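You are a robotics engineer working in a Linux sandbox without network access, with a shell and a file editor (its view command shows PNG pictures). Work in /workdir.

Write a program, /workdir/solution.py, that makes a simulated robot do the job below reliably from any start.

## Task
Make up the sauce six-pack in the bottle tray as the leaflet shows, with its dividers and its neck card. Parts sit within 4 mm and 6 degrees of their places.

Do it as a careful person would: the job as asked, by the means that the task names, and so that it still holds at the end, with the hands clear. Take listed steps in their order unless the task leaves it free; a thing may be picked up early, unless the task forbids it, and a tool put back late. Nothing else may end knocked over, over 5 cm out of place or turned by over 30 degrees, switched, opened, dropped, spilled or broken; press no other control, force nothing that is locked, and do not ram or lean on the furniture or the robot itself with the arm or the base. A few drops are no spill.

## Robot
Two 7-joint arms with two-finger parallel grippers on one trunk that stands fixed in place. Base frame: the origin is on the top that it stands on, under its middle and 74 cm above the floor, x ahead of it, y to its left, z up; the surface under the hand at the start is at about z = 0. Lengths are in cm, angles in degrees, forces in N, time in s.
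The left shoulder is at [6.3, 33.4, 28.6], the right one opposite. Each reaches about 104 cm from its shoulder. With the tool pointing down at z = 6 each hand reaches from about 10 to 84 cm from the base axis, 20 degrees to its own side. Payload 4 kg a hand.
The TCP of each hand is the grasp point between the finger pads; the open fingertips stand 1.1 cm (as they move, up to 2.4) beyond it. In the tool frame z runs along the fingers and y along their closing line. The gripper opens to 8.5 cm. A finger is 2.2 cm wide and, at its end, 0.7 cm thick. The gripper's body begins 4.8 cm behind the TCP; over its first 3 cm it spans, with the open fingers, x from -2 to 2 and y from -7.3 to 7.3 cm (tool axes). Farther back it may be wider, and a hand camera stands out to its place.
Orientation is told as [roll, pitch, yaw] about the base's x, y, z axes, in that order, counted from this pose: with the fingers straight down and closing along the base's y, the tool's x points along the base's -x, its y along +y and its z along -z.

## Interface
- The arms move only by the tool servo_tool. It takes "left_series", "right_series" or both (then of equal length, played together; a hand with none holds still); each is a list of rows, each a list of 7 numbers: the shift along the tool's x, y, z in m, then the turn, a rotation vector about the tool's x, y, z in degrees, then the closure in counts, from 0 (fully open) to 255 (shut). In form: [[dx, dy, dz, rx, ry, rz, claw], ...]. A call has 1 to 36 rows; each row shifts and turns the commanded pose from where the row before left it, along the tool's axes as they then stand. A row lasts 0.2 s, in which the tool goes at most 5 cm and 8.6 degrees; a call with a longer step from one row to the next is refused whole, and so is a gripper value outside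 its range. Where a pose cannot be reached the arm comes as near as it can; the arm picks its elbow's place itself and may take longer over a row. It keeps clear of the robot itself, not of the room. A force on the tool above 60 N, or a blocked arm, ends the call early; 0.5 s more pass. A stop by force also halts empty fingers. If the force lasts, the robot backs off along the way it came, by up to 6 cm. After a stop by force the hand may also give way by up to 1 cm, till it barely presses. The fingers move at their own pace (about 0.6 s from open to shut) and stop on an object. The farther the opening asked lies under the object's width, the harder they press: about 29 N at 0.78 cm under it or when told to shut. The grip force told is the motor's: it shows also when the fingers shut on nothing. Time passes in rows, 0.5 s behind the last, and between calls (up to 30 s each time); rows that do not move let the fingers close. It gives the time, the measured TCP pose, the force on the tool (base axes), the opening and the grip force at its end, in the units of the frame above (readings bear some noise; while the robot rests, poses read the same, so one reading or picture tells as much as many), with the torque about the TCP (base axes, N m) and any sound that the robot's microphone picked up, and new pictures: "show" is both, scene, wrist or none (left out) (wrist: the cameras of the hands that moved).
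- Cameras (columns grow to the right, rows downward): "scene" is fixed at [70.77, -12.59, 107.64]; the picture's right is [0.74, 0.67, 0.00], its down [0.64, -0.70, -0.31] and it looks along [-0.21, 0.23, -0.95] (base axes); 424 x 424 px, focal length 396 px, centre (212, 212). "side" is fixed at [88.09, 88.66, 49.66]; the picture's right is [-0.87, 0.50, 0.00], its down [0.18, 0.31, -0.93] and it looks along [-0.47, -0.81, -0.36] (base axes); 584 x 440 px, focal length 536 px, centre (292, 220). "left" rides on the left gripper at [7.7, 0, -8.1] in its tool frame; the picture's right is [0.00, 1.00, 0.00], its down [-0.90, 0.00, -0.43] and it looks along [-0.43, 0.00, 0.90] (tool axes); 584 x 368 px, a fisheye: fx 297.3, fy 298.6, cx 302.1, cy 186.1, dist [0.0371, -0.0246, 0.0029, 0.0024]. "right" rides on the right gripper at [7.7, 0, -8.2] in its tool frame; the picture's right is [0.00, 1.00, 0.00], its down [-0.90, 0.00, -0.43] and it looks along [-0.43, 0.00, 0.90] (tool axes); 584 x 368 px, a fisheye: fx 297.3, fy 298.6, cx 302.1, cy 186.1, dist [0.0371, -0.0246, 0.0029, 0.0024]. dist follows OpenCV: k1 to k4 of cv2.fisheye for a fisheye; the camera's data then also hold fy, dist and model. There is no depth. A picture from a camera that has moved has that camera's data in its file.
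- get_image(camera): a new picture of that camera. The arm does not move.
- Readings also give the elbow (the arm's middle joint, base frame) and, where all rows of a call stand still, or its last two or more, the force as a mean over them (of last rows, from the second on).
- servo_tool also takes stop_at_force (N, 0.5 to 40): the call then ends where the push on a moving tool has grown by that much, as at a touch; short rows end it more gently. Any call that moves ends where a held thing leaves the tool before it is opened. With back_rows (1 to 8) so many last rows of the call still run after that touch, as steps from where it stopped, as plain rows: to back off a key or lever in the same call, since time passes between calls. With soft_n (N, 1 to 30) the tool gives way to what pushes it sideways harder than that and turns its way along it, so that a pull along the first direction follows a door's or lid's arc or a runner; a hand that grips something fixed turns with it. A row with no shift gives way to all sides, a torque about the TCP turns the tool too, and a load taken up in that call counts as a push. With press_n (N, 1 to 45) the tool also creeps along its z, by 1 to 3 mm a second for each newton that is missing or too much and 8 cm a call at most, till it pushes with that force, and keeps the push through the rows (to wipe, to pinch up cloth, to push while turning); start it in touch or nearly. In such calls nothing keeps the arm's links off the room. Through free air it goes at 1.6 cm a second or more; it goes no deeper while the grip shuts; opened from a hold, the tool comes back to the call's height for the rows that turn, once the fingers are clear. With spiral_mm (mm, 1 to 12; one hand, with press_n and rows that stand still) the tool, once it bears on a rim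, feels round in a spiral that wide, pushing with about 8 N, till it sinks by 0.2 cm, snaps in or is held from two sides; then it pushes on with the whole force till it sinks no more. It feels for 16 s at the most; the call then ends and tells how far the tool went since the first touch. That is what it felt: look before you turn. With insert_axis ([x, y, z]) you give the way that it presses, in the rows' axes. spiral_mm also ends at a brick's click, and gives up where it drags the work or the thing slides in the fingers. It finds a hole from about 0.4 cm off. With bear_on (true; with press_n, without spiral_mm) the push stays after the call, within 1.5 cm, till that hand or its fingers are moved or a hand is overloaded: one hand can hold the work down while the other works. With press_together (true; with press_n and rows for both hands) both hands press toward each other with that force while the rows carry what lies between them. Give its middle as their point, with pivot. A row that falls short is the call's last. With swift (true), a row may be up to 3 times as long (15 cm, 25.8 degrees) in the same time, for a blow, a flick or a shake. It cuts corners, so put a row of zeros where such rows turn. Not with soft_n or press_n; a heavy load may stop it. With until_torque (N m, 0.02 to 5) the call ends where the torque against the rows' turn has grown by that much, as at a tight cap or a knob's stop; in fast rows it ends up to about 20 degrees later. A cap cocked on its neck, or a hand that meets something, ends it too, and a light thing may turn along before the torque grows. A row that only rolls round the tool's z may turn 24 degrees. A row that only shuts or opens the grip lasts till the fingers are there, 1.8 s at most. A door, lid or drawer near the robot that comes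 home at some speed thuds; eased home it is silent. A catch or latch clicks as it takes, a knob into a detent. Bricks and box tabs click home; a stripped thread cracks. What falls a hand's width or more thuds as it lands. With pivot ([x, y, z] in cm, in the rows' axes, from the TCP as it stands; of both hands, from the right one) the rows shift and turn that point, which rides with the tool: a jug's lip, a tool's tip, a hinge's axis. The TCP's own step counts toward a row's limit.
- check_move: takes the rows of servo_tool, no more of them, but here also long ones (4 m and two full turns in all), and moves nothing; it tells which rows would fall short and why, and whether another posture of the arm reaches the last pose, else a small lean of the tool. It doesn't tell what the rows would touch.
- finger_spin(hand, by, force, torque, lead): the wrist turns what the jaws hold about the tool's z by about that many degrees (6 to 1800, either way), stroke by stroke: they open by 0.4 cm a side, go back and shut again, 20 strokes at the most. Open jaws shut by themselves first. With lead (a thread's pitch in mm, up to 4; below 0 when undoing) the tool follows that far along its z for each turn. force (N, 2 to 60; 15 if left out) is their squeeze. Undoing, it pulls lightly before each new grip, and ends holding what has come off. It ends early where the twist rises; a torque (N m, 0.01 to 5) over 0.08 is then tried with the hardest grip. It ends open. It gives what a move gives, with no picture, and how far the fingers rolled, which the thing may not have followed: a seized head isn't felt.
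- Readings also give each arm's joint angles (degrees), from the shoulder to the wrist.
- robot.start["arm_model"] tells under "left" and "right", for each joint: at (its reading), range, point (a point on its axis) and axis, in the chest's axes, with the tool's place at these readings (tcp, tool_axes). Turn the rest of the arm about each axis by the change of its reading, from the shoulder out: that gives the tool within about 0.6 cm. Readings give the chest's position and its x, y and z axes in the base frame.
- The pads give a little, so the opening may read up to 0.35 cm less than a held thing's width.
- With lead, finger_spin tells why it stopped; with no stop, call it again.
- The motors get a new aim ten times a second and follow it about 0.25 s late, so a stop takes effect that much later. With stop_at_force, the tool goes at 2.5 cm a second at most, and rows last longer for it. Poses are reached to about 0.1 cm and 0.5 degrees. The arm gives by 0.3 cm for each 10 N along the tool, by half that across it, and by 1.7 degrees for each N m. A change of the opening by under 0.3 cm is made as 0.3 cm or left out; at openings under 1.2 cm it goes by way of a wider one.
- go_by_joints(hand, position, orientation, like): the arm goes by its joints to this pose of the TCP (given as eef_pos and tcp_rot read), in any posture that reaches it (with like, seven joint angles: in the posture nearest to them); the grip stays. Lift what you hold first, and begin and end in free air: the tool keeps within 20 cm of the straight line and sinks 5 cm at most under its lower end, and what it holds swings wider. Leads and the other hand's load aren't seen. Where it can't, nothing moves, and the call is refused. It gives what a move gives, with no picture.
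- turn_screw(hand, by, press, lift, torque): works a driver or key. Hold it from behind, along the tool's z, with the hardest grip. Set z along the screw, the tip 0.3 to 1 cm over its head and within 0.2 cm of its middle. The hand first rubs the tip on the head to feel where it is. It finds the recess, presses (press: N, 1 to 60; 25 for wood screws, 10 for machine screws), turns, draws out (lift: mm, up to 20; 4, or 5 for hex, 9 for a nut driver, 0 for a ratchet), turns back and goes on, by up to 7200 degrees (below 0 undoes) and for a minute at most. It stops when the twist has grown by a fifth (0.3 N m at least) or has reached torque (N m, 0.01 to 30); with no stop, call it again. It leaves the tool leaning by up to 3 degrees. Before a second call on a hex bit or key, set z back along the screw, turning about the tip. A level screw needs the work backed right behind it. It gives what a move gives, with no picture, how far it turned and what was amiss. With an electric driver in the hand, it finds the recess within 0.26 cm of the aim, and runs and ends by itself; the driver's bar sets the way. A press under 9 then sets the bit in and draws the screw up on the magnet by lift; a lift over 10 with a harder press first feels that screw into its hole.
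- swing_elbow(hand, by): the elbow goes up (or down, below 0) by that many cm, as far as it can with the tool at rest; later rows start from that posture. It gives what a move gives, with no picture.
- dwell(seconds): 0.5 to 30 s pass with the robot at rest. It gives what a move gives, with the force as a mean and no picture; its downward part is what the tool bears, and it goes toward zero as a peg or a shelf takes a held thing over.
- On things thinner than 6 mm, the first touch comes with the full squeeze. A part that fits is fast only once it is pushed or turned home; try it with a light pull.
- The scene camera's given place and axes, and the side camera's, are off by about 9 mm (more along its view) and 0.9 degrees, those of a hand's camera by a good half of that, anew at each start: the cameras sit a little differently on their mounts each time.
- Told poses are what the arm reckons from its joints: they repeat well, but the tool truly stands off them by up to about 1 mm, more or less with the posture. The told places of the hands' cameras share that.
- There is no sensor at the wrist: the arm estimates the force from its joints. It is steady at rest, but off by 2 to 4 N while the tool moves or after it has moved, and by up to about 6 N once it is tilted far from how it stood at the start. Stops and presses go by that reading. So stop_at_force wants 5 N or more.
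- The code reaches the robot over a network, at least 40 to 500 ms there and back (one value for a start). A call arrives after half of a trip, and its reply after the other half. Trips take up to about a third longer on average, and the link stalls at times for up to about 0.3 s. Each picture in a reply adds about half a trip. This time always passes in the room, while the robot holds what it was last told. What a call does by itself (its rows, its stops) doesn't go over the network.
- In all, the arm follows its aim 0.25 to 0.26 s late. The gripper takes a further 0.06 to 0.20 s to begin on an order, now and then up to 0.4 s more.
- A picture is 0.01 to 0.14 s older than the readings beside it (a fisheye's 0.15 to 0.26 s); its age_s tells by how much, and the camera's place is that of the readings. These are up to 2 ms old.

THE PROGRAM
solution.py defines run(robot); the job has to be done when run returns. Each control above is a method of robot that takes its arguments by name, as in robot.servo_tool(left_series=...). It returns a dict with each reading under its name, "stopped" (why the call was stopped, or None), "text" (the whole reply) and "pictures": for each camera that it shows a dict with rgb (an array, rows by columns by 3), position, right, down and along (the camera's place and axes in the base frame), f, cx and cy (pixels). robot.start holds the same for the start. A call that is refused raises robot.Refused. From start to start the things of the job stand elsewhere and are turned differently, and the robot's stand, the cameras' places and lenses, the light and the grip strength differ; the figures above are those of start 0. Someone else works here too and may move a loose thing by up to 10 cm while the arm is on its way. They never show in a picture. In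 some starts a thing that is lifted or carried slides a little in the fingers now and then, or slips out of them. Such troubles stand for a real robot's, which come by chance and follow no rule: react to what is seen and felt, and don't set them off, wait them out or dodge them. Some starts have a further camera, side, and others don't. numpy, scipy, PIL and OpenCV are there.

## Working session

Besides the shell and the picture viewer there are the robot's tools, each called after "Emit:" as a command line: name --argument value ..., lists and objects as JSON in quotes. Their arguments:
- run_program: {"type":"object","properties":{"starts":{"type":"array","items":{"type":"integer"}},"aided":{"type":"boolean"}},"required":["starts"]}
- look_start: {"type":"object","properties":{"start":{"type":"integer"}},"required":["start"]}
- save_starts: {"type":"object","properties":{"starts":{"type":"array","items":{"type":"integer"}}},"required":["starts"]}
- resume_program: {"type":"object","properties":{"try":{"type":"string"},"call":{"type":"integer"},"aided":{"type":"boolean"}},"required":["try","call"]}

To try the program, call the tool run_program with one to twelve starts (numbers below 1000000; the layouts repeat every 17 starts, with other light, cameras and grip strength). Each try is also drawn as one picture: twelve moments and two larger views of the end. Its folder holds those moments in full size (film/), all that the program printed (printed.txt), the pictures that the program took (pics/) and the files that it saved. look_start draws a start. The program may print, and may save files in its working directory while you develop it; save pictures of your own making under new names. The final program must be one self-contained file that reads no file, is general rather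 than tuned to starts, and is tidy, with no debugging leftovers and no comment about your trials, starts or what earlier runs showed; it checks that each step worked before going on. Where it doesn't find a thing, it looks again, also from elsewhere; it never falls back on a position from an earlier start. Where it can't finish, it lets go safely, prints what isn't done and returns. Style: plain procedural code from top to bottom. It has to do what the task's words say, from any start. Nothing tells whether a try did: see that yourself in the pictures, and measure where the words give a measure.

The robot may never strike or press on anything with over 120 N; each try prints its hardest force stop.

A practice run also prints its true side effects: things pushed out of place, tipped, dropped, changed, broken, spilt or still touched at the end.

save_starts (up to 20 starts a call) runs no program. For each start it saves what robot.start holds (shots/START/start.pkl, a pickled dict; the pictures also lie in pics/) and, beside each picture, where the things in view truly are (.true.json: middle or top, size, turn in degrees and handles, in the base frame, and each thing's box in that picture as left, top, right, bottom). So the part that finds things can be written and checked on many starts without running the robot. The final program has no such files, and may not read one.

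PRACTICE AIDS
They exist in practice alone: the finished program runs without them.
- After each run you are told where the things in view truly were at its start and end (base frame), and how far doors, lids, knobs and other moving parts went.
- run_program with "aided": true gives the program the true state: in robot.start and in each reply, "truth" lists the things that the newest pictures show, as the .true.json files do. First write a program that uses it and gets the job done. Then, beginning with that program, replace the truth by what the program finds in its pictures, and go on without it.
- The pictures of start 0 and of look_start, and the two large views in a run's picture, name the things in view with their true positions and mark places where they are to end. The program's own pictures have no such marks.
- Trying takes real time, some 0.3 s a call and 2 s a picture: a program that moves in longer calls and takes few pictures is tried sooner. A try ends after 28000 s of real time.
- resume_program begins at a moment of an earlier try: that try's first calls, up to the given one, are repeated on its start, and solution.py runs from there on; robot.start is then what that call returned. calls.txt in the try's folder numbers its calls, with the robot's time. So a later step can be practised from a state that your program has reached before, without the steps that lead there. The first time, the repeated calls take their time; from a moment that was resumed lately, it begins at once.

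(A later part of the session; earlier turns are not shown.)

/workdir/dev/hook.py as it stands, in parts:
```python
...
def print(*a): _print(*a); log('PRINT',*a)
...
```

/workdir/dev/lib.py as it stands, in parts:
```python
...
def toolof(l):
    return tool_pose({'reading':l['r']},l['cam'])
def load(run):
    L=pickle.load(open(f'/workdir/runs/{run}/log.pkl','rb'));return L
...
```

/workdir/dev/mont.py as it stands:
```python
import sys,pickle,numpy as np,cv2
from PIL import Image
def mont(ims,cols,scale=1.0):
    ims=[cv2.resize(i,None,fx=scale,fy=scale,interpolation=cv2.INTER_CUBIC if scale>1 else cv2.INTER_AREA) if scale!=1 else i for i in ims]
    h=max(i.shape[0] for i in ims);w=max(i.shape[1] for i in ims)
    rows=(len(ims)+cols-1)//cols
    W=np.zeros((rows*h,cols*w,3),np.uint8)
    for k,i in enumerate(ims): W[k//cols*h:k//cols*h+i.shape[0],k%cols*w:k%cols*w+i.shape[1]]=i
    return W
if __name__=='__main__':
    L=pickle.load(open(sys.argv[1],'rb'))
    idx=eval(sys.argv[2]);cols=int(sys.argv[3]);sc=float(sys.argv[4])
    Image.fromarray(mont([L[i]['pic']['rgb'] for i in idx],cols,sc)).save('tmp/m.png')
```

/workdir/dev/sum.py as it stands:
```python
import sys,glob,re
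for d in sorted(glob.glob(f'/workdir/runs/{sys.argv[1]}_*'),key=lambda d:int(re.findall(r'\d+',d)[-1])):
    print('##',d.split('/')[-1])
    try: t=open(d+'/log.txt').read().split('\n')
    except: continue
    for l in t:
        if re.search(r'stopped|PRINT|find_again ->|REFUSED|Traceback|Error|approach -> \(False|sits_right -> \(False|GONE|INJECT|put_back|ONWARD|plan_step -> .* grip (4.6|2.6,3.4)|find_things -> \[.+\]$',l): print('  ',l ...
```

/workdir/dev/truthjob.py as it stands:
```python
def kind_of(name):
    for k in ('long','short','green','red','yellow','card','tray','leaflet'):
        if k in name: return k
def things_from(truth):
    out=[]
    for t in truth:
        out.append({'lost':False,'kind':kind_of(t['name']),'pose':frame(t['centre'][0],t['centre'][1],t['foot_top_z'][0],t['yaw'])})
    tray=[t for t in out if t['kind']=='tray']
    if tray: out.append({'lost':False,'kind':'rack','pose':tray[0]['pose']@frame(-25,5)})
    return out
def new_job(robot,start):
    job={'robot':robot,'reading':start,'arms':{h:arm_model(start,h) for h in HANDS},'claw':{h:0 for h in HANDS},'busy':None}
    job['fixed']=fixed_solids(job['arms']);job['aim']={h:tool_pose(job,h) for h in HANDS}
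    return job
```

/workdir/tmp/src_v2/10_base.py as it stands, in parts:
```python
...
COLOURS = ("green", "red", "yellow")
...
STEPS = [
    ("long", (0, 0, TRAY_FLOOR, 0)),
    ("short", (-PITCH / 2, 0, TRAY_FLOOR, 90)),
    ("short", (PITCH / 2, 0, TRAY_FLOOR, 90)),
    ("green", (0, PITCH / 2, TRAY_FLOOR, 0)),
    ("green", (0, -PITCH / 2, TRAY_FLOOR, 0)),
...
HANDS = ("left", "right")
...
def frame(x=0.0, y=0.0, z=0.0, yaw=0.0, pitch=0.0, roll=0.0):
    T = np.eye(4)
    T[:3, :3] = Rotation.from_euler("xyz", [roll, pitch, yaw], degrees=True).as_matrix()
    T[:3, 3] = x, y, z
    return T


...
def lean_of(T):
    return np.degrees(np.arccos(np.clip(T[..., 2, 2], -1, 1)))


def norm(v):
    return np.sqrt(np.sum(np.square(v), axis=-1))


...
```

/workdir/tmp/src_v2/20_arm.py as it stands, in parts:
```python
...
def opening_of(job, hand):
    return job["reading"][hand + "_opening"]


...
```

Emit:
run_program --starts '[2,3,5,11,12,15,16,19,20,21]' --aided true

```text
start 2: the program ran to its end; ended at 571 s after 294 calls; force stops 0; side effects: none; picture: runs/012_start2/film.png
truly, at the start (base frame, cm): long divider middle [29.0, 50.0, 3.5], turned -90.0 degrees; short divider middle [21.0, 50.0, 3.5], turned -90.0 degrees; short divider middle [25.0, 50.0, 3.5], turned -90.0 degrees; red sauce bottle middle [10.3, 20.7, 6.5], turned -161.0 degrees; red sauce bottle middle [11.2, 13.1, 6.5], turned -94.0 degrees; green sauce bottle middle [4.2, -16.7, 6.5], turned -152.0 degrees; green sauce bottle middle [25.0, -6.8, 6.5], turned 123.0 degrees; yellow sauce bottle middle [35.9, 27.1, 6.5], turned 62.0 degrees; yellow sauce bottle middle [29.4, 9.4, 6.5], turned 43.0 degrees; neck card middle [6.9, 48.5, 3.2], turned -99.0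 degrees; six-pack leaflet middle [51.2, 20.9, 13.3], turned -92.0 degrees; bottle tray middle [20.0, 25.0, 2.6], turned -90.0 degrees
truly, at the end (base frame, cm): long divider middle [20.1, 25.1, 3.2], turned 90.0 degrees; short divider middle [20.1, 27.8, 3.2], turned 180.0 degrees; short divider middle [20.1, 22.4, 3.2], turned 0.0 degrees; red sauce bottle middle [22.6, 19.9, 6.7], turned 179.0 degrees; red sauce bottle middle [17.3, 30.6, 6.7], turned -119.0 degrees; green sauce bottle middle [23.0, 25.0, 6.7], turned -3.0 degrees; green sauce bottle middle [17.6, 25.0, 6.7], turned -154.0 degrees; yellow sauce bottle middle [22.7, 30.3, 6.7], turned 91.0 degrees; yellow sauce bottle middle [17.3, 19.7, 6.7], turned 60.0 degrees; neck card middle [20.0, 25.0, 12.8], turned 90.0 degrees
Trouble: the long divider is not in the hand.
Trouble: the left arm did not arrive (stopped (left hand): the held thing left the tool; the commanded pose is now the measured one).
The six-pack is made up.
t 570.7 calls 294 cpu 40

start 3: the program ran to its end; ended at 522 s after 231 calls; force stops 0; side effects: none; picture: runs/012_start3/film.png
truly, at the start (base frame, cm): long divider middle [31.0, -20.0, 3.5], turned 90.0 degrees; short divider middle [39.0, -20.0, 3.5], turned 90.0 degrees; short divider middle [35.0, -20.0, 3.5], turned 90.0 degrees; red sauce bottle middle [44.1, 36.5, 6.5], turned -125.0 degrees; red sauce bottle middle [20.1, 29.4, 6.5], turned 93.0 degrees; green sauce bottle middle [50.7, 46.9, 6.5], turned -145.0 degrees; green sauce bottle middle [50.1, 11.7, 6.5], turned -155.0 degrees; yellow sauce bottle middle [34.9, 45.9, 6.5], turned -117.0 degrees; yellow sauce bottle middle [35.8, 20.9, 6.5], turned 126.0 degrees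; neck card middle [49.9, -14.0, 3.2], turned -47.0 degrees; six-pack leaflet middle [17.1, -2.6, 13.3], turned 94.0 degrees; bottle tray middle [40.0, 5.0, 2.6], turned 90.0 degrees
truly, at the end (base frame, cm): long divider middle [40.0, 5.0, 3.2], turned 90.0 degrees; short divider middle [39.9, 2.3, 3.2], turned -180.0 degrees; short divider middle [39.9, 7.6, 3.2], turned -180.0 degrees; red sauce bottle middle [37.4, 10.2, 6.7], turned 176.0 degrees; red sauce bottle middle [42.7, -0.3, 6.7], turned 63.0 degrees; green sauce bottle middle [42.8, 4.9, 6.7], turned 128.0 degrees; green sauce bottle middle [37.2, 5.1, 6.7], turned -174.0 degrees; yellow sauce bottle middle [42.6, 10.3, 6.7], turned -121.0 degrees; yellow sauce bottle middle [37.5, -0.2, 6.7], turned 130.0 degrees; neck card middle [40.1, 5.0, 12.6], turned -90.0 degrees
The six-pack is made up.
t 521.4 calls 231 cpu 30

start 5: the program ran to its end; ended at 520 s after 235 calls; force stops 0; side effects: none; picture: runs/012_start5/film.png
truly, at the start (base frame, cm): long divider middle [29.0, 50.0, 3.5], turned -90.0 degrees; short divider middle [21.0, 50.0, 3.5], turned -90.0 degrees; short divider middle [25.0, 50.0, 3.5], turned -90.0 degrees; red sauce bottle middle [41.0, -4.1, 6.5], turned -131.0 degrees; red sauce bottle middle [25.2, -16.3, 6.5], turned -119.0 degrees; green sauce bottle middle [10.7, 11.4, 6.5], turned 173.0 degrees; green sauce bottle middle [7.9, 21.9, 6.5], turned -137.0 degrees; yellow sauce bottle middle [25.2, -8.0, 6.5], turned -39.0 degrees; yellow sauce bottle middle [27.7, 3.9, 6.5], turned -168.0 degrees; neck card middle [6.0, 46.9, 3.2], turned -13.0 degrees; six-pack leaflet middle [47.2, 37.0, 13.3], turned -76.0 degrees; bottle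 tray middle [20.0, 25.0, 2.6], turned -90.0 degrees
truly, at the end (base frame, cm): long divider middle [19.9, 25.0, 3.2], turned 90.0 degrees; short divider middle [19.8, 27.7, 3.2], turned -180.0 degrees; short divider middle [19.9, 22.4, 3.2], turned -180.0 degrees; red sauce bottle middle [17.3, 30.4, 6.7], turned -137.0 degrees; red sauce bottle middle [22.5, 19.7, 6.7], turned -121.0 degrees; green sauce bottle middle [17.3, 25.1, 6.7], turned 176.0 degrees; green sauce bottle middle [22.5, 25.1, 6.7], turned -105.0 degrees; yellow sauce bottle middle [22.7, 30.4, 6.7], turned 50.0 degrees; yellow sauce bottle middle [17.5, 19.7, 6.7], turned -166.0 degrees; neck card middle [19.9, 25.1, 12.5], turned 90.0 degrees
The six-pack is made up.
t 520.1 calls 235 cpu 37

start 11: the program ran to its end; ended at 558 s after 306 calls; force stops 0; side effects: none; picture: runs/012_start11/film.png
truly, at the start (base frame, cm): long divider middle [14.9, 13.4, 3.5], turned 45.0 degrees; short divider middle [20.5, 7.8, 3.5], turned 45.0 degrees; short divider middle [17.7, 10.6, 3.5], turned 45.0 degrees; red sauce bottle middle [51.7, 30.9, 6.5], turned 114.0 degrees; red sauce bottle middle [55.8, 42.4, 6.5], turned -168.0 degrees; green sauce bottle middle [63.6, 57.8, 6.5], turned 117.0 degrees; green sauce bottle middle [44.0, 15.4, 6.5], turned -177.0 degrees; yellow sauce bottle middle [39.3, 44.3, 6.5], turned 11.0 degrees; yellow sauce bottle middle [69.6, 31.2, 6.5], turned 105.0 degrees; neck card middle [37.3, 2.5, 3.2], turned 143.0 degrees; six-pack leaflet middle [26.3, 53.3, 13.3], turned 44.0 degrees; bottle tray middle [38.9, 24.7, 2.6], turned 45.0 degrees
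truly, at the end (base frame, cm): long divider middle [38.9, 24.8, 3.2], turned 45.0 degrees; short divider middle [40.6, 26.7, 3.2], turned -45.0 degrees; short divider middle [37.0, 22.9, 3.2], turned -45.0 degrees; red sauce bottle middle [40.7, 30.4, 6.7], turned 130.0 degrees; red sauce bottle middle [37.1, 19.0, 6.7], turned 180.0 degrees; green sauce bottle middle [40.7, 22.9, 6.7], turned 134.0 degrees; green sauce bottle middle [37.1, 26.6, 6.7], turned -162.0 degrees; yellow sauce bottle middle [33.2, 22.9, 6.7], turned 4.0 degrees; yellow sauce bottle middle [44.4, 26.6, 6.7], turned -67.0 degrees; neck card middle [38.8, 24.8, 12.5], turned -135.0 degrees
Trouble: the left arm did not arrive (stopped (left hand): the held thing left the tool; the commanded pose is now the measured one).
Trouble: the left arm did not arrive (stopped (left hand): the held thing left the tool; the commanded pose is now the measured one).
solution.py:1257: UserWarning: Gimbal lock detected. Setting third angle to zero since it is not possible to uniquely determine all angles.
  stopped = follow(job, hand, way)
The six-pack is made up.
t 558.0 calls 306 cpu 46

start 12: the program ran to its end; ended at 629 s after 320 calls; force stops 0; side effects: none; picture: runs/012_start12/film.png
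truly, at the start (base frame, cm): long divider middle [29.0, 50.0, 3.5], turned -90.0 degrees; short divider middle [21.0, 50.0, 3.5], turned -90.0 degrees; short divider middle [25.0, 50.0, 3.5], turned -90.0 degrees; red sauce bottle middle [21.9, -15.3, 6.5], turned -149.0 degrees; red sauce bottle middle [12.8, 4.2, 6.5], turned 54.0 degrees; green sauce bottle middle [41.8, -14.2, 6.5], turned -142.0 degrees; green sauce bottle middle [7.5, 13.3, 6.5], turned 108.0 degrees; yellow sauce bottle middle [2.6, -20.7, 6.5], turned -178.0 degrees; yellow sauce bottle middle [28.5, -6.2, 6.5], turned 97.0 degrees; neck card middle [9.0, 62.4, 3.2], turned 61.0 degrees; six-pack leaflet middle [51.5, 24.5, 13.3], turned -106.0 degrees; bottle tray middle [20.0, 25.0, 2.6], turned -90.0 degrees
truly, at the end (base frame, cm): long divider middle [20.0, 25.0, 3.2], turned 90.0 degrees; short divider middle [19.9, 27.7, 3.2], turned 0.0 degrees; short divider middle [20.0, 22.5, 3.2], turned 180.0 degrees; red sauce bottle middle [22.6, 19.6, 6.7], turned -151.0 degrees; red sauce bottle middle [17.4, 30.5, 6.7], turned 116.0 degrees; green sauce bottle middle [22.6, 25.0, 6.7], turned -54.0 degrees; green sauce bottle middle [17.4, 25.0, 6.7], turned 81.0 degrees; yellow sauce bottle middle [22.7, 30.1, 6.7], turned 35.0 degrees; yellow sauce bottle middle [17.4, 19.7, 6.7], turned 97.0 degrees; neck card middle [20.0, 25.0, 12.6], turned -91.0 degrees
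Trouble: the left arm did not arrive (stopped (left hand): the held thing left the tool; the commanded pose is now the measured one).
Trouble: the right arm did not arrive (stopped (right hand): the held thing left the tool; the commanded pose is now the measured one).
The six-pack is made up.
t 628.6 calls 320 cpu 80

start 15: the program ran to its end; ended at 439 s after 236 calls; force stops 0; side effects: none; picture: runs/012_start15/film.png
truly, at the start (base frame, cm): long divider middle [29.0, 50.0, 3.5], turned -90.0 degrees; short divider middle [21.0, 50.0, 3.5], turned -90.0 degrees; short divider middle [25.0, 50.0, 3.5], turned -90.0 degrees; red sauce bottle middle [17.3, -1.0, 6.5], turned 74.0 degrees; red sauce bottle middle [20.3, 8.8, 6.5], turned -90.0 degrees; green sauce bottle middle [27.3, 7.3, 6.5], turned 88.0 degrees; green sauce bottle middle [8.8, 14.3, 6.5], turned 78.0 degrees; yellow sauce bottle middle [35.1, 0.0, 6.5], turned -32.0 degrees; yellow sauce bottle middle [20.4, -9.9, 6.5], turned 20.0 degrees; neck card middle [8.7, 47.9, 3.2], turned 96.0 degrees; six-pack leaflet middle [46.9, 32.8, 13.3], turned -94.0 degrees; bottle tray middle [20.0, 25.0, 2.6], turned -90.0 degrees
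truly, at the end (base frame, cm): long divider middle [19.9, 25.2, 3.2], turned 90.0 degrees; short divider middle [19.9, 27.8, 3.2], turned -180.0 degrees; short divider middle [19.8, 22.5, 3.2], turned 180.0 degrees; red sauce bottle middle [22.6, 19.8, 6.7], turned 42.0 degrees; red sauce bottle middle [17.4, 30.5, 6.7], turned -125.0 degrees; green sauce bottle middle [17.3, 25.1, 6.7], turned 62.0 degrees; green sauce bottle middle [22.7, 25.1, 6.7], turned 139.0 degrees; yellow sauce bottle middle [17.4, 19.7, 6.7], turned -28.0 degrees; yellow sauce bottle middle [22.8, 30.3, 6.7], turned -9.0 degrees; neck card middle [20.0, 25.0, 12.5], turned -90.0 degrees
The six-pack is made up.
t 439.1 calls 236 cpu 32

start 16: the program ran to its end; ended at 484 s after 233 calls; force stops 0; side effects: none; picture: runs/012_start16/film.png
truly, at the start (base frame, cm): long divider middle [29.0, 50.0, 3.5], turned -90.0 degrees; short divider middle [21.0, 50.0, 3.5], turned -90.0 degrees; short divider middle [25.0, 50.0, 3.5], turned -90.0 degrees; red sauce bottle middle [34.5, 2.0, 6.5], turned -74.0 degrees; red sauce bottle middle [16.3, 7.9, 6.5], turned -44.0 degrees; green sauce bottle middle [21.3, -14.9, 6.5], turned 36.0 degrees; green sauce bottle middle [27.0, 2.0, 6.5], turned 104.0 degrees; yellow sauce bottle middle [31.6, 20.7, 6.5], turned -118.0 degrees; yellow sauce bottle middle [22.0, -6.3, 6.5], turned -95.0 degrees; neck card middle [9.6, 49.7, 3.2], turned -77.0 degrees; six-pack leaflet middle [49.1, 30.9, 13.3], turned -84.0 degrees; bottle tray middle [20.0, 25.0, 2.6], turned -90.0 degrees
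truly, at the end (base frame, cm): short divider middle [19.9, 27.6, 3.2], turned -180.0 degrees; short divider middle [20.1, 22.4, 3.2], turned -180.0 degrees; red sauce bottle middle [17.4, 30.4, 6.7], turned -79.0 degrees; red sauce bottle middle [22.7, 19.8, 6.7], turned -47.0 degrees; green sauce bottle middle [22.7, 24.9, 6.7], turned 128.0 degrees; green sauce bottle middle [17.4, 25.1, 6.7], turned 80.0 degrees; yellow sauce bottle middle [17.2, 19.7, 6.7], turned -118.0 degrees; yellow sauce bottle middle [22.5, 30.3, 6.7], turned -6.0 degrees; neck card middle [20.0, 25.0, 12.6], turned 90.0 degrees
The six-pack is made up.
t 484.1 calls 233 cpu 37

start 19: the program ran to its end; ended at 644 s after 322 calls; force stops 0; side effects: none; picture: runs/012_start19/film.png
truly, at the start (base frame, cm): long divider middle [29.0, 50.0, 3.5], turned -90.0 degrees; short divider middle [21.0, 50.0, 3.5], turned -90.0 degrees; short divider middle [25.0, 50.0, 3.5], turned -90.0 degrees; red sauce bottle middle [10.3, 20.7, 6.5], turned -161.0 degrees; red sauce bottle middle [11.2, 13.1, 6.5], turned -94.0 degrees; green sauce bottle middle [4.2, -16.7, 6.5], turned -152.0 degrees; green sauce bottle middle [25.0, -6.8, 6.5], turned 123.0 degrees; yellow sauce bottle middle [35.9, 27.1, 6.5], turned 62.0 degrees; yellow sauce bottle middle [29.4, 9.4, 6.5], turned 43.0 degrees; neck card middle [6.9, 48.5, 3.2], turned -99.0 degrees; six-pack leaflet middle [51.2, 20.9, 13.3], turned -92.0 degrees; bottle tray middle [20.0, 25.0, 2.6], turned -90.0 degrees
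truly, at the end (base frame, cm): long divider middle [19.9, 25.1, 3.2], turned 90.0 degrees; short divider middle [19.8, 27.7, 3.2], turned 180.0 degrees; short divider middle [19.9, 22.5, 3.2], turned -180.0 degrees; red sauce bottle middle [17.4, 30.4, 6.7], turned -161.0 degrees; red sauce bottle middle [22.6, 19.7, 6.7], turned -120.0 degrees; green sauce bottle middle [22.5, 25.2, 6.7], turned -4.0 degrees; green sauce bottle middle [17.2, 25.0, 6.7], turned 32.0 degrees; yellow sauce bottle middle [17.4, 19.7, 6.7], turned 97.0 degrees; yellow sauce bottle middle [22.5, 30.2, 6.7], turned 96.0 degrees; neck card middle [19.9, 25.0, 12.6], turned 91.0 degrees
Trouble: the left arm did not arrive (stopped (left hand): the held thing left the tool; the commanded pose is now the measured one).
The six-pack is made up.
t 643.5 calls 322 cpu 57

start 20: the program ran to its end; ended at 755 s after 380 calls; force stops 0; side effects: none; picture: runs/012_start20/film.png
truly, at the start (base frame, cm): long divider middle [31.0, -20.0, 3.5], turned 90.0 degrees; short divider middle [39.0, -20.0, 3.5], turned 90.0 degrees; short divider middle [35.0, -20.0, 3.5], turned 90.0 degrees; red sauce bottle middle [44.1, 36.5, 6.5], turned -125.0 degrees; red sauce bottle middle [20.1, 29.4, 6.5], turned 93.0 degrees; green sauce bottle middle [50.7, 46.9, 6.5], turned -145.0 degrees; green sauce bottle middle [50.1, 11.7, 6.5], turned -155.0 degrees; yellow sauce bottle middle [34.9, 45.9, 6.5], turned -117.0 degrees; yellow sauce bottle middle [35.8, 20.9, 6.5], turned 126.0 degrees; neck card middle [49.9, -14.0, 3.2], turned -47.0 degrees; bottle tray middle [40.0, 5.0, 2.6], turned 90.0 degrees; six-pack leaflet middle [17.1, -2.6, 13.3], turned 94.0 degrees
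truly, at the end (base frame, cm): long divider middle [40.0, 5.1, 3.2], turned 90.0 degrees; short divider middle [40.1, 2.4, 3.2], turned 180.0 degrees; short divider middle [40.1, 7.8, 3.2], turned -180.0 degrees; red sauce bottle middle [37.3, 10.2, 6.7], turned -144.0 degrees; red sauce bottle middle [42.7, -0.2, 6.7], turned 2.0 degrees; green sauce bottle middle [42.5, 5.1, 6.7], turned 158.0 degrees; green sauce bottle middle [37.4, 5.0, 6.7], turned 179.0 degrees; yellow sauce bottle middle [42.6, 10.4, 6.7], turned 179.0 degrees; yellow sauce bottle middle [37.2, -0.3, 6.7], turned 96.0 degrees; neck card middle [40.0, 5.1, 12.5], turned -89.0 degrees
Trouble: the green bottle is not in the hand.
Trouble: the right arm did not arrive (stopped (right hand): the held thing left the tool; the commanded pose is now the measured one).
Trouble: the left arm did not arrive (stopped (left hand): the held thing left the tool; the commanded pose is now the measured one).
Trouble: the neck card is not in the hand.
The six-pack is made up.
t 755.0 calls 380 cpu 86

start 21: the program ran to its end; ended at 509 s after 262 calls; force stops 0; side effects: none; picture: runs/012_start21/film.png
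truly, at the start (base frame, cm): long divider middle [14.8, -7.8, 3.5], turned 45.0 degrees; short divider middle [20.5, -13.4, 3.5], turned 45.0 degrees; short divider middle [17.7, -10.6, 3.5], turned 45.0 degrees; red sauce bottle middle [51.5, 8.6, 6.5], turned 81.0 degrees; red sauce bottle middle [57.2, 34.9, 6.5], turned 108.0 degrees; green sauce bottle middle [58.3, 13.4, 6.5], turned -37.0 degrees; green sauce bottle middle [52.7, 45.5, 6.5], turned -90.0 degrees; yellow sauce bottle middle [49.5, -9.9, 6.5], turned -36.0 degrees; yellow sauce bottle middle [76.1, 15.0, 6.5], turned -109.0 degrees; neck card middle [29.4, -20.0, 3.2], turned 145.0 degrees; six-pack leaflet middle [24.0, 24.8, 13.3], turned 45.0 degrees; bottle tray middle [38.9, 3.5, 2.6], turned 45.0 degrees
truly, at the end (base frame, cm): long divider middle [38.8, 3.6, 3.2], turned 45.0 degrees; short divider middle [40.7, 5.5, 3.2], turned -45.0 degrees; short divider middle [36.9, 1.7, 3.2], turned -45.0 degrees; red sauce bottle middle [40.7, 9.1, 6.7], turned 69.0 degrees; red sauce bottle middle [36.9, -2.1, 6.7], turned 64.0 degrees; green sauce bottle middle [36.9, 5.4, 6.7], turned -54.0 degrees; green sauce bottle middle [40.7, 1.6, 6.7], turned -111.0 degrees; yellow sauce bottle middle [33.2, 1.7, 6.7], turned -56.0 degrees; yellow sauce bottle middle [44.4, 5.5, 6.7], turned 178.0 degrees; neck card middle [38.8, 3.5, 12.5], turned -135.0 degrees
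Trouble: the right arm did not arrive (stopped (right hand): the held thing left the tool; the commanded pose is now the measured one).
The six-pack is made up.
t 508.7 calls 262 cpu 40
```

```bash
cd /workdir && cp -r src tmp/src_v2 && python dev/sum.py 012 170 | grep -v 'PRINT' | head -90
```

```text
## 012_start2
   [ 132.0 c54]   stopped servo_tool stopped in row 4 (left hand): the held thing left the tool
   [ 154.2 c69] find_again -> long at [29.43 50.21  3.5 ] yaw 89.6 lean 0 err [ 0.33  0.11 -0.  ] dyaw -0.4 tilt 3 (4.4s)
   [ 216.5 c102]   stopped go_by_joints stopped (left hand): the held thing left the tool
   [ 244.9 c117] find_again -> short at [28.96 36.88  5.14] yaw -133.6 lean 38 err [0.26 0.08 0.04] dyaw -0.6 tilt 38 (5.4s)
   [ 283.1 c134]   stopped servo_tool stopped in row 3 (left hand): the force on the tool changed by as much as was asked; the commanded pose now lies on the row's line, as 
   [ 349.3 c173]   stopped servo_tool stopped in row 3 (left hand): the force on the tool changed by as much as was asked; the commanded pose now lies on the row's line, as 
## 012_start3
## 012_start5
## 012_start11
   [ 374.3 c203]   stopped go_by_joints stopped (left hand): the held thing left the tool
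   [ 399.6 c218] find_again -> yellow at [49.5  33.61  2.3 ] yaw -42.0 lean 90 err [0.2  0.11 0.  ] dyaw 0.0 tilt 90 (3.0s)
   [ 399.6 c218] plan_step -> left cost 14.5 grip 4.6,7.0 lean 70 to [50. 45.  0.] lean 0 | yellow at [49.5  33.61  2.3 ] yaw -42.0 lean 90 err [0.2  0.11 0.  ] dyaw 0.0 til
   [ 430.7 c231]   stopped go_by_joints stopped (left hand): the held thing left the tool
   [ 456.2 c246] find_again -> yellow at [39.73 42.77  2.3 ] yaw -59.9 lean 90 err [0.03 0.17 0.  ] dyaw 0.0 tilt 90 (3.3s)
   [ 456.2 c246] plan_step -> left cost 36.4 grip 2.6,3.4 lean 90 to [55. 45.  0.] lean 0 | yellow at [39.73 42.77  2.3 ] yaw -59.9 lean 90 err [0.03 0.17 0.  ] dyaw 0.0 til
## 012_start12
   [ 120.0 c49] approach -> (False, 'long at [29.32 49.99  3.5 ] yaw 88.4 lean 0 err [ 0.32 -0.01 -0.  ] dyaw -1.6 tilt 0') (0.8s)
   [ 139.4 c65]   stopped servo_tool stopped in row 3 (left hand): the force on the tool changed by as much as was asked; the commanded pose now lies on the row's line, as f
   [ 158.5 c77] approach -> (False, 'short at [25.33 50.03  3.5 ] yaw 87.9 lean 0 err [0.33 0.03 0.  ] dyaw -2.1 tilt 0') (0.7s)
   [ 172.6 c90]   stopped go_by_joints stopped (left hand): the held thing left the tool
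   [ 195.5 c105] find_again -> short at [34.23 29.56  0.15] yaw 104.8 lean 90 err [ 0.13 -0.04 -0.05] dyaw -0.2 tilt 90 (5.1s)
   [ 195.5 c105] plan_step -> left cost 12.1 grip 5.8,7.2 lean 90 to [ 60. -15.  13.] lean 45 | short at [34.23 29.56  0.15] yaw 104.8 lean 90 err [ 0.13 -0.04 -0.05] dyaw -
   [ 390.9 c203]   stopped go_by_joints stopped (right hand): the held thing left the tool
   [ 417.7 c219] find_again -> red at [8.11 7.25 2.3 ] yaw -35.6 lean 90 err [ 0.01 -0.05  0.  ] dyaw 0.0 tilt 90 (4.2s)
   [ 417.7 c219] plan_step -> right cost 30.0 grip 2.6,3.4 lean 55 to [17.37 30.22  0.3 ] lean 0 | red at [8.11 7.25 2.3 ] yaw -35.6 lean 90 err [ 0.01 -0.05  0.  ] dyaw 0.0
## 012_start15
## 012_start16
## 012_start19
   [ 233.9 c113]   stopped go_by_joints stopped (left hand): the held thing left the tool
   [ 265.1 c128] find_again -> green at [23.92 12.81  4.49] yaw -169.8 lean 67 err [-0.18  0.11 -0.01] dyaw 0.0 tilt 67 (4.6s)
   [ 265.1 c128] plan_step -> left cost 13.9 grip 4.6,7.0 lean 45 to [20. -5.  0.] lean 0 | green at [23.92 12.81  4.49] yaw -169.8 lean 67 err [-0.18  0.11 -0.01] dyaw 0.0 
   [ 322.9 c152]   GONE [51, 52, 53] yellow at [29.37  9.46  6.45] yaw -1.1 lean 0 err [-1.13 -0.04 -0.25] dyaw 0.0 tilt 9 (0.9130336700824717, 3.2873877475987)
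   [ 322.9 c152] approach -> (False, 'green at [20.   -5.    6.45] yaw 90.0 lean 0 err [-0.1  -0.1  -0.05] dyaw 0.0 tilt 0') (0.6s)
   [ 350.1 c164] find_again -> yellow at [30.41  9.61  6.77] yaw -102.1 lean 9 err [-0.09  0.11  0.07] dyaw 0.0 tilt 9 (4.7s)
   [ 524.4 c259] approach -> (False, 'yellow at [30.76  9.54  7.35] yaw -102.1 lean 10 err [0.26 0.04 0.65] dyaw 0.0 tilt 9') (0.4s)
   [ 547.8 c273]   stopped servo_tool stopped in row 3 (right hand): the force on the tool changed by as much as was asked; the commanded pose now lies on the row's line, as
   [ 571.0 c285]   GONE [93, 94, 95] card at [ 6.76 48.6   3.2 ] yaw 81.1 lean 0 err [-5.84 -3.7   0.  ] dyaw 0.1 tilt 0 (72.7877584759031, 90.86228593949983)
   [ 571.0 c285] approach -> (False, 'card LOST at [ 6.76 48.6   3.2 ] yaw 81.1 lean 0 err [-5.84 -3.7   0.  ] dyaw 0.1 tilt 0') (0.4s)
   [ 593.2 c297] find_again -> card at [12.49 52.33  3.2 ] yaw 80.7 lean 0 err [-0.11  0.03  0.  ] dyaw -0.3 tilt 0 (2.8s)
## 012_start20
   [ 129.4 c58] sits_right -> (False, 25, 'long at [39.96  5.08  3.2 ] yaw 90.1 lean 0 err [-0.04  0.08 -0.  ] dyaw 0.1 tilt 0') (0.1s)
   [ 150.4 c70] find_again -> long at [40.1   5.08  3.2 ] yaw 89.9 lean 0 err [ 0.1   0.08 -0.  ] dyaw -0.1 tilt 0 (4.8s)
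   [ 271.8 c139]   stopped servo_tool stopped in row 4 (left hand): the held thing left the tool
   [ 296.8 c154] find_again -> green at [50.68 46.87  6.45] yaw 1.8 lean 0 err [-0.02  0.07 -0.05] dyaw 0.0 tilt 0 (3.8s)
   [ 414.1 c218]   stopped go_by_joints stopped (right hand): the held thing left the tool
   [ 439.0 c233] find_again -> yellow at [39.79 25.35  2.3 ] yaw -121.1 lean 90 err [ 0.09  0.15 -0.  ] dyaw 0.0 tilt 90 (3.7s)
   [ 439.0 c233] plan_step -> left cost 12.8 grip 4.6,7.0 lean 45 to [40. 30.  0.] lean 0 | yellow at [39.79 25.35  2.3 ] yaw -121.1 lean 90 err [ 0.09  0.15 -0.  ] dyaw 0.0
   [ 494.5 c251]   stopped servo_tool stopped in row 3 (left hand): the force on the tool changed by as much as was asked; the commanded pose now lies on the row's line, as 
   [ 518.0 c263]   stopped go_by_joints stopped (left hand): the held thing left the tool
   [ 551.9 c278] find_again -> yellow at [39.76 25.25  2.3 ] yaw -111.6 lean 90 err [-0.04  0.15 -0.  ] dyaw 0.0 tilt 90 (3.4s)
   [ 551.9 c278] plan_step -> left cost 10.7 grip 4.6,7.0 lean 45 to [50. 30.  0.] lean 0 | yellow at [39.76 25.25  2.3 ] yaw -111.6 lean 90 err [-0.04  0.15 -0.  ] dyaw 0.0
   [ 593.3 c294]   stopped servo_tool stopped in row 3 (left hand): the force on the tool changed by as much as was asked; the commanded pose now lies on the row's line, as 
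   [ 671.7 c340]   stopped servo_tool stopped in row 4 (left hand): the held thing left the tool
   [ 708.1 c355] find_again -> card at [ 50.01 -13.7    3.2 ] yaw -46.7 lean 0 err [-0.09  0.1   0.  ] dyaw 0.3 tilt 0 (3.0s)
## 012_start21
   [ 130.5 c51]   stopped go_by_joints stopped (right hand): the held thing left the tool
   [ 155.3 c66] find_again -> long at [19.36 -3.14  3.31] yaw 44.5 lean 4 err [-0.04  0.06  0.01] dyaw -0.5 tilt 4 (5.2s)
   [ 315.2 c152] approach -> (False, 'green at [52.57 45.6   6.45] yaw 4.7 lean 0 err [-0.13  0.1  -0.05] dyaw 0.0 tilt 0') (0.6s)
```

```bash
cd /workdir && grep -E 'survey ->|plan_step ->|approach ->|aim_at|lower|sits_right|fitted.*(tray|card)' runs/012_start2/log.txt | cut -c1-230 | tail -62
```

```text
[ 187.8 c83] aim_at_tray -> [-0.09 -0.03  0.03  0.02 -0.    0.07] (0.0s)
[ 193.1 c85] lower -> (True, array([-0.02,  0.01,  0.03, -0.1 , -0.  ,  0.  ]), [0.2, 1.3, 0.4]) (0.0s)
[ 197.1 c89] sits_right -> (True, 35, 'long at [20.1  24.99  3.2 ] yaw 90.0 lean 0 err [-0.   -0.31 -0.  ] dyaw -0.0 tilt 0') (0.2s)
[ 197.1 c89] plan_step -> left cost 4.9 grip 0.3,2.6 lean 20 to [20.1  22.34  0.3 ] lean 0 | short at [25.18 50.08  3.5 ] yaw 89.2 lean 0 err [0.18 0.08 0.  ] dyaw -0.8 tilt 0 (0.3s)
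[ 208.9 c97] approach -> (True, 'short at [25.32 50.08  3.5 ] yaw 88.1 lean 0 err [ 0.32  0.08 -0.  ] dyaw -1.9 tilt 0') (0.8s)
[ 244.9 c117]     fitted [40, 41, 42, 43, 44, 45] card at [ 7.05 48.59  3.2 ] yaw 81.3 lean 0 err [0.15 0.09 0.  ] dyaw 0.3 tilt 0 626 0.91
[ 244.9 c117] plan_step -> left cost 4.9 grip 0.3,2.6 lean 20 to [20.1  22.34  0.3 ] lean 0 | short at [28.96 36.88  5.14] yaw -133.6 lean 38 err [0.26 0.08 0.04] dyaw -0.6 tilt 38 (0.3s)
[ 263.5 c125] approach -> (True, 'short at [29.12 36.82  5.41] yaw -131.5 lean 40 err [0.42 0.02 0.31] dyaw 1.5 tilt 38') (0.9s)
[ 281.5 c132]     fitted [50] tray at [20.22 25.11  2.6 ] yaw 89.9 lean 0 err [0.12 0.01 0.  ] dyaw -0.1 tilt 0 182 0.87
[ 281.5 c132] aim_at_tray -> [-0.11  0.12 -0.04 -0.02  0.    0.06] (0.0s)
[ 287.0 c134] lower -> (True, array([ 0.18,  0.  , -0.5 ,  0.26, -0.1 , -0.18]), [-2.3, 2.6, 0.7]) (0.0s)
[ 291.2 c138] sits_right -> (True, 51, 'short at [20.1  22.34  3.2 ] yaw 180.0 lean 0 err [-0.   -0.06 -0.  ] dyaw -0.0 tilt 0') (0.2s)
[ 291.2 c138] plan_step -> left cost 4.6 grip 0.3,2.6 lean 20 to [20.1  27.64  0.3 ] lean 0 | short at [21.18 50.16  3.5 ] yaw 89.8 lean 0 err [0.18 0.16 0.  ] dyaw -0.2 tilt 0 (0.2s)
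[ 302.7 c146] approach -> (True, 'short at [21.12 50.15  3.5 ] yaw 89.9 lean 0 err [0.12 0.15 0.  ] dyaw -0.1 tilt 0') (0.8s)
[ 314.2 c152]     fitted [56] tray at [20.23 25.12  2.6 ] yaw 90.0 lean 0 err [0.13 0.02 0.  ] dyaw 0.0 tilt 0 183 0.92
[ 314.2 c152] aim_at_tray -> [-0.12  0.13 -0.04  0.02  0.   -0.05] (0.0s)
[ 319.5 c154] lower -> (True, array([ 0.05, -0.01, -0.02, -0.15,  0.1 ,  0.13]), [-0.9, 2.1, 1.5]) (0.0s)
[ 323.6 c158] sits_right -> (True, 57, 'short at [20.1  27.64  3.2 ] yaw 180.0 lean 0 err [ 0.   -0.16 -0.  ] dyaw -0.0 tilt 0') (0.2s)
[ 323.6 c158] plan_step -> left cost 2.5 grip 2.6,5.0 lean 20 to [17.45 24.99  0.3 ] lean 0 | green at [25.15 -6.7   6.45] yaw 0.9 lean 0 err [ 0.15  0.1  -0.05] dyaw 0.0 tilt 0 (1.3s)
[ 333.9 c164] approach -> (True, 'green at [25.15 -6.69  6.45] yaw 5.5 lean 0 err [ 0.15  0.11 -0.05] dyaw 0.0 tilt 0') (0.6s)
[ 347.8 c171]     fitted [61] tray at [20.23 25.04  2.6 ] yaw 90.2 lean 0 err [ 0.13 -0.06  0.  ] dyaw 0.2 tilt 0 92 0.94
[ 347.8 c171] aim_at_tray -> [ 0.09 -0.11 -0.03 -0.07  0.   -0.19] (0.0s)
[ 353.2 c173] lower -> (True, array([-0.09, -0.05, -0.41, -0.01,  0.1 ,  0.26]), [-1.1, 0.7, -2.5]) (0.0s)
[ 355.9 c176] sits_right -> (True, 62, 'green at [17.45 24.99  6.75] yaw 90.0 lean 0 err [-0.15 -0.01  0.05] dyaw 0.0 tilt 0') (0.1s)
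[ 355.9 c176] plan_step -> left cost 2.1 grip 2.6,5.0 lean 10 to [22.75 24.99  0.3 ] lean 0 | green at [  4.39 -16.7    6.45] yaw -2.2 lean 0 err [ 0.19  0.   -0.05] dyaw 0.0 tilt 0 (0.5s)
[ 363.4 c181] approach -> (True, 'green at [  4.47 -16.61   6.45] yaw 1.4 lean 0 err [ 0.27  0.09 -0.05] dyaw 0.0 tilt 0') (0.5s)
[ 378.0 c188]     fitted [66] tray at [20.16 25.04  2.6 ] yaw 90.0 lean 0 err [ 0.06 -0.06  0.  ] dyaw -0.0 tilt 0 136 0.95
[ 378.0 c188] aim_at_tray -> [ 0.03 -0.07 -0.01  0.    0.    0.02] (0.0s)
[ 383.4 c190] lower -> (True, array([-0.07, -0.01, -0.06,  0.01,  0.1 ,  0.05]), [-1.1, 2.0, -0.7]) (0.0s)
[ 385.9 c193] sits_right -> (True, 67, 'green at [22.75 24.99  6.75] yaw 90.0 lean 0 err [-0.25 -0.01  0.05] dyaw 0.0 tilt 0') (0.2s)
[ 385.9 c193] plan_step -> right cost 3.9 grip 2.6,5.0 lean 20 to [17.45 30.29  0.3 ] lean 0 | red at [11.43 13.17  6.45] yaw 1.6 lean 0 err [ 0.23  0.07 -0.05] dyaw 0.0 tilt 0 (2.1s)
[ 411.3 c201] approach -> (True, 'red at [11.27 13.03  6.45] yaw -1.7 lean 0 err [ 0.07 -0.07 -0.05] dyaw 0.0 tilt 0') (0.6s)
[ 426.7 c209]     fitted [71] tray at [20.   25.07  2.6 ] yaw 90.0 lean 0 err [-0.1  -0.03  0.  ] dyaw -0.0 tilt 0 50 0.91
[ 426.7 c209] aim_at_tray -> [-0.11  0.04  0.04  0.    0.    0.01] (0.0s)
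[ 432.0 c211] lower -> (True, array([-0.03, -0.02, -0.07, -0.04,  0.1 ,  0.15]), [1.1, -0.1, 4.3]) (0.0s)
[ 434.4 c214] sits_right -> (True, 72, 'red at [17.45 30.29  6.75] yaw 90.0 lean 0 err [ 0.15 -0.31  0.05] dyaw 0.0 tilt 0') (0.2s)
[ 434.4 c214] plan_step -> right cost 1.7 grip 2.6,5.0 lean 10 to [22.75 19.69  0.3 ] lean 0 | red at [10.45 20.76  6.45] yaw -6.3 lean 0 err [ 0.15  0.06 -0.05] dyaw 0.0 tilt 0 (0.5s)
[ 439.8 c220] approach -> (True, 'red at [10.36 20.62  6.45] yaw -10.3 lean 0 err [ 0.06 -0.08 -0.05] dyaw 0.0 tilt 0') (0.6s)
[ 452.0 c227]     fitted [76] tray at [20.03 24.99  2.6 ] yaw 89.9 lean 0 err [-0.07 -0.11  0.  ] dyaw -0.1 tilt 0 140 0.92
[ 452.0 c227] aim_at_tray -> [-0.03  0.07  0.01  0.01  0.    0.04] (0.0s)
[ 457.3 c229] lower -> (True, array([ 0.02, -0.05,  0.01, -0.09, -0.2 ,  0.03]), [1.6, -0.9, 1.4]) (0.0s)
[ 459.7 c232] sits_right -> (True, 77, 'red at [22.75 19.69  6.75] yaw 90.0 lean 0 err [ 0.15 -0.21  0.05] dyaw 0.0 tilt 0') (0.2s)
[ 459.7 c232] plan_step -> right cost 0.9 grip 2.6,5.0 lean 0 to [17.45 19.69  0.3 ] lean 0 | yellow at [29.64  9.44  6.45] yaw -8.9 lean 0 err [ 0.24  0.04 -0.05] dyaw 0.0 tilt 0 (2.4s)
[ 465.8 c237] approach -> (True, 'yellow at [29.45  9.37  6.45] yaw -14.0 lean 0 err [ 0.05 -0.03 -0.05] dyaw 0.0 tilt 0') (0.5s)
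[ 478.2 c244]     fitted [81] tray at [20.06 24.97  2.6 ] yaw 89.9 lean 0 err [-0.04 -0.13  0.  ] dyaw -0.1 tilt 0 120 0.97
[ 478.2 c244] aim_at_tray -> [-0.01  0.05  0.    0.    0.    0.04] (0.0s)
[ 483.5 c246] lower -> (True, array([-0.04,  0.  , -0.02, -0.2 , -0.  ,  0.14]), [1.2, -1.1, 3.0]) (0.0s)
[ 485.9 c249] sits_right -> (True, 82, 'yellow at [17.45 19.69  6.75] yaw 90.0 lean 0 err [ 0.15 -0.01  0.05] dyaw 0.0 tilt 0') (0.2s)
[ 485.9 c249] plan_step -> right cost 1.0 grip 2.6,5.0 lean 0 to [22.75 30.29  0.3 ] lean 0 | yellow at [36.05 27.15  6.45] yaw 3.6 lean 0 err [ 0.15  0.05 -0.05] dyaw 0.0 tilt 0 (0.6s)
[ 491.3 c254] approach -> (True, 'yellow at [35.84 27.07  6.45] yaw 0.4 lean 0 err [-0.06 -0.03 -0.05] dyaw 0.0 tilt 0') (0.5s)
[ 502.4 c260]     fitted [86] tray at [20.04 24.95  2.6 ] yaw 90.0 lean 0 err [-0.06 -0.15  0.  ] dyaw 0.0 tilt 0 78 0.85
[ 502.4 c260] aim_at_tray -> [-0.    0.07  0.   -0.    0.   -0.06] (0.0s)
[ 507.7 c262] lower -> (True, array([ 0.03, -0.02,  0.02,  0.1 ,  0.1 , -0.16]), [0.8, -1.0, 1.3]) (0.0s)
[ 510.1 c265] sits_right -> (True, 87, 'yellow at [22.75 30.29  6.75] yaw 90.0 lean 0 err [ 0.05 -0.01  0.05] dyaw 0.0 tilt 0') (0.2s)
[ 510.1 c265] plan_step -> left cost 5.1 grip 0.3,3.0 lean 20 to [20.1  24.99  9.3 ] lean 0 | card at [ 7.05 48.59  3.2 ] yaw 81.3 lean 0 err [0.15 0.09 0.  ] dyaw 0.3 tilt 0 (0.3s)
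[ 527.2 c274]     fitted [88] card at [ 7.04 48.64  3.2 ] yaw 81.1 lean 0 err [0.14 0.14 0.  ] dyaw 0.1 tilt 0 403 0.97
[ 527.2 c274] approach -> (True, 'card at [ 7.04 48.64  3.2 ] yaw 81.1 lean 0 err [0.14 0.14 0.  ] dyaw 0.1 tilt 0') (0.4s)
[ 543.1 c281]     fitted [91] tray at [20.19 24.99  2.6 ] yaw 89.9 lean 0 err [ 0.09 -0.11  0.  ] dyaw -0.1 tilt 0 64 0.96
[ 543.1 c281]     fitted [91] card at [20.14 25.15 20.04] yaw 89.8 lean 1 err [0.04 0.05 0.04] dyaw -0.2 tilt 0 303 0.81
[ 543.1 c281] aim_at_tray -> [ 0.25 -0.06 -0.02 -0.35 -0.3   0.06] (0.2s)
[ 548.5 c283] lower -> (True, array([-0.05, -0.02, -0.06,  0.34, -0.2 , -0.08]), [-0.7, 1.6, 1.9]) (0.0s)
[ 551.2 c286] sits_right -> (True, 92, 'card at [20.1  24.99 12.5 ] yaw 90.0 lean 0 err [ 0.1  -0.01 -0.3 ] dyaw -0.0 tilt 2') (0.2s)
```

```bash
cd /workdir && python -c "
import json;j=json.load(open('shots/0/pics/000_scene.true.json'));print(type(j), [t for t in (j['things'] if isinstance(j,dict) else j) if 'card' in t['name'] or 'tray' in t['name']]); print([k for k in j] if isinstance(j,dict) else '')"
cat > tmp/g.py <<'E'
exec(open('dev/lib.py').read())
rows=[]
for d in sorted(glob.glob(f'runs/{sys.argv[1]}_*')):
    L=load(d.split('/')[-1]);ap=None
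    for i,l in enumerate(L):
        if l['cam'] not in HANDS: continue
        if l['tag'].endswith('approach'): ap=l
        if l['tag'].endswith('aim_at_tray'): aim=l
        if l['tag'].endswith('sits_right'):
            T=toolof(l);tr=things_from(l['truth']);tray=[t for t in tr if t['kind']=='tray']
            if not tray: continue
            k,pl=min([(k,tray[0]['pose']@frame(*o)) for k,o in STEPS[3:9]],key=lambda s:norm(s[1][:2,3]-(T[:3,3]+.9*T[:3,2])[:2]))
            bs=[t for t in tr if t['kind'] in COLOURS and norm(t['pose'][:2,3]-pl[:2,3])<1]
            if not bs or abs(opening_of({'reading':l['r']},l['cam'])-3.5)>.3: continue
            ax=lambda T:np.array([np.cross(T[:3,1],(0,0,1))[:2],T[:2,1]])
            e=ax(T)@(bs[0]['pose'][:2,3]-pl[:2,3])
            est=[t for t in aim['things'] if t['kind']==bs[0]['kind']];Ta=toolof(ap);est=min(est,key=lambda t:norm(t['pose'][:2,3]-Ta[:2,3]))
            tb=min([t for t in things_from(ap['truth']) if t['kind']==est['kind']],key=lambda t:norm(t['pose'][:2,3]-Ta[:2,3]))
            pick=ax(Ta)@(tb['pose'][:2,3]-est['pose'][:2,3])
            put=ax(T)@((T[:3,3]+.9*T[:3,2])[:2]-pl[:2,3])
            if norm(pick)<1 and lean_of(est['pose'])<1: rows.append([*e,*pick,*put])
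    print(d,np.array(rows[-6:])[:,:2].T.round(2).tolist())
R=np.array(rows);print(len(R),'cols: final along,across | pick along,across | put along,across');print('mean',R.mean(0),'\nstd',R.std(0));print(np.corrcoef(R.T).round(2))
E
python tmp/g.py 012
```

```text
<class 'dict'> [{'name': 'neck card', 'centre': [52.5, -20.0, 3.2], 'size': [15.6, 10.3, 6.4], 'yaw': -161.0, 'tilt': 0, 'foot_top_z': [0.0, 6.4], 'box': [102, 275, 172, 335]}, {'name': 'bottle tray', 'centre': [40.0, 5.0, 2.6], 'size': [16.2, 10.9, 5.2], 'yaw': 90.0, 'tilt': 0, 'foot_top_z': [0.0, 5.2], 'box': [134, 169, 202, 241]}]
['time_s', 'things']
runs/012_start11 [[-0.1, 0.03, 0.08, 0.07, 0.05, -0.04], [-0.0, 0.07, 0.0, 0.18, -0.07, 0.14]]
runs/012_start12 [[-0.04, -0.05, 0.05, 0.2, 0.06, -0.28], [0.14, -0.0, 0.1, -0.05, 0.09, 0.11]]
runs/012_start15 [[-0.04, -0.13, 0.01, -0.03, -0.16, -0.21], [-0.02, -0.08, -0.18, -0.04, -0.08, -0.17]]
runs/012_start16 [[0.01, -0.09, 0.06, 0.06, 0.08, 0.13], [-0.11, 0.06, -0.09, -0.09, 0.13, -0.07]]
runs/012_start19 [[0.13, -0.01, 0.09, -0.08, -0.11, -0.16], [-0.07, 0.11, -0.06, -0.13, 0.01, -0.08]]
runs/012_start2 [[-0.18, -0.27, 0.25, 0.16, -0.01, -0.06], [0.01, -0.04, 0.03, 0.08, 0.18, 0.09]]
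runs/012_start20 [[0.01, -0.25, -0.25, 0.03, -0.21, -0.07], [-0.11, 0.0, 0.03, 0.04, 0.17, 0.13]]
runs/012_start21 [[0.13, 0.03, 0.04, 0.07, 0.06, 0.15], [0.01, 0.02, -0.07, -0.1, -0.09, 0.08]]
runs/012_start3 [[0.15, -0.15, -0.11, 0.0, 0.01, 0.04], [-0.1, 0.1, 0.01, -0.05, -0.18, 0.02]]
runs/012_start5 [[0.01, 0.09, 0.06, 0.02, -0.12, -0.18], [-0.11, -0.06, -0.09, 0.04, -0.22, -0.01]]
58 cols: final along,across | pick along,across | put along,across
mean [-0.02 -0.01  0.   -0.01 -0.03  0.01] 
std [0.12 0.1  0.1  0.07 0.08 0.1 ]
[[ 1.   -0.03  0.58  0.08  0.51 -0.13]
 [-0.03  1.   -0.17  0.21  0.12  0.62]
 [ 0.58 -0.17  1.    0.05 -0.21 -0.31]
 [ 0.08  0.21  0.05  1.    0.04 -0.31]
 [ 0.51  0.12 -0.21  0.04  1.    0.14]
 [-0.13  0.62 -0.31 -0.31  0.14  1.  ]]
```

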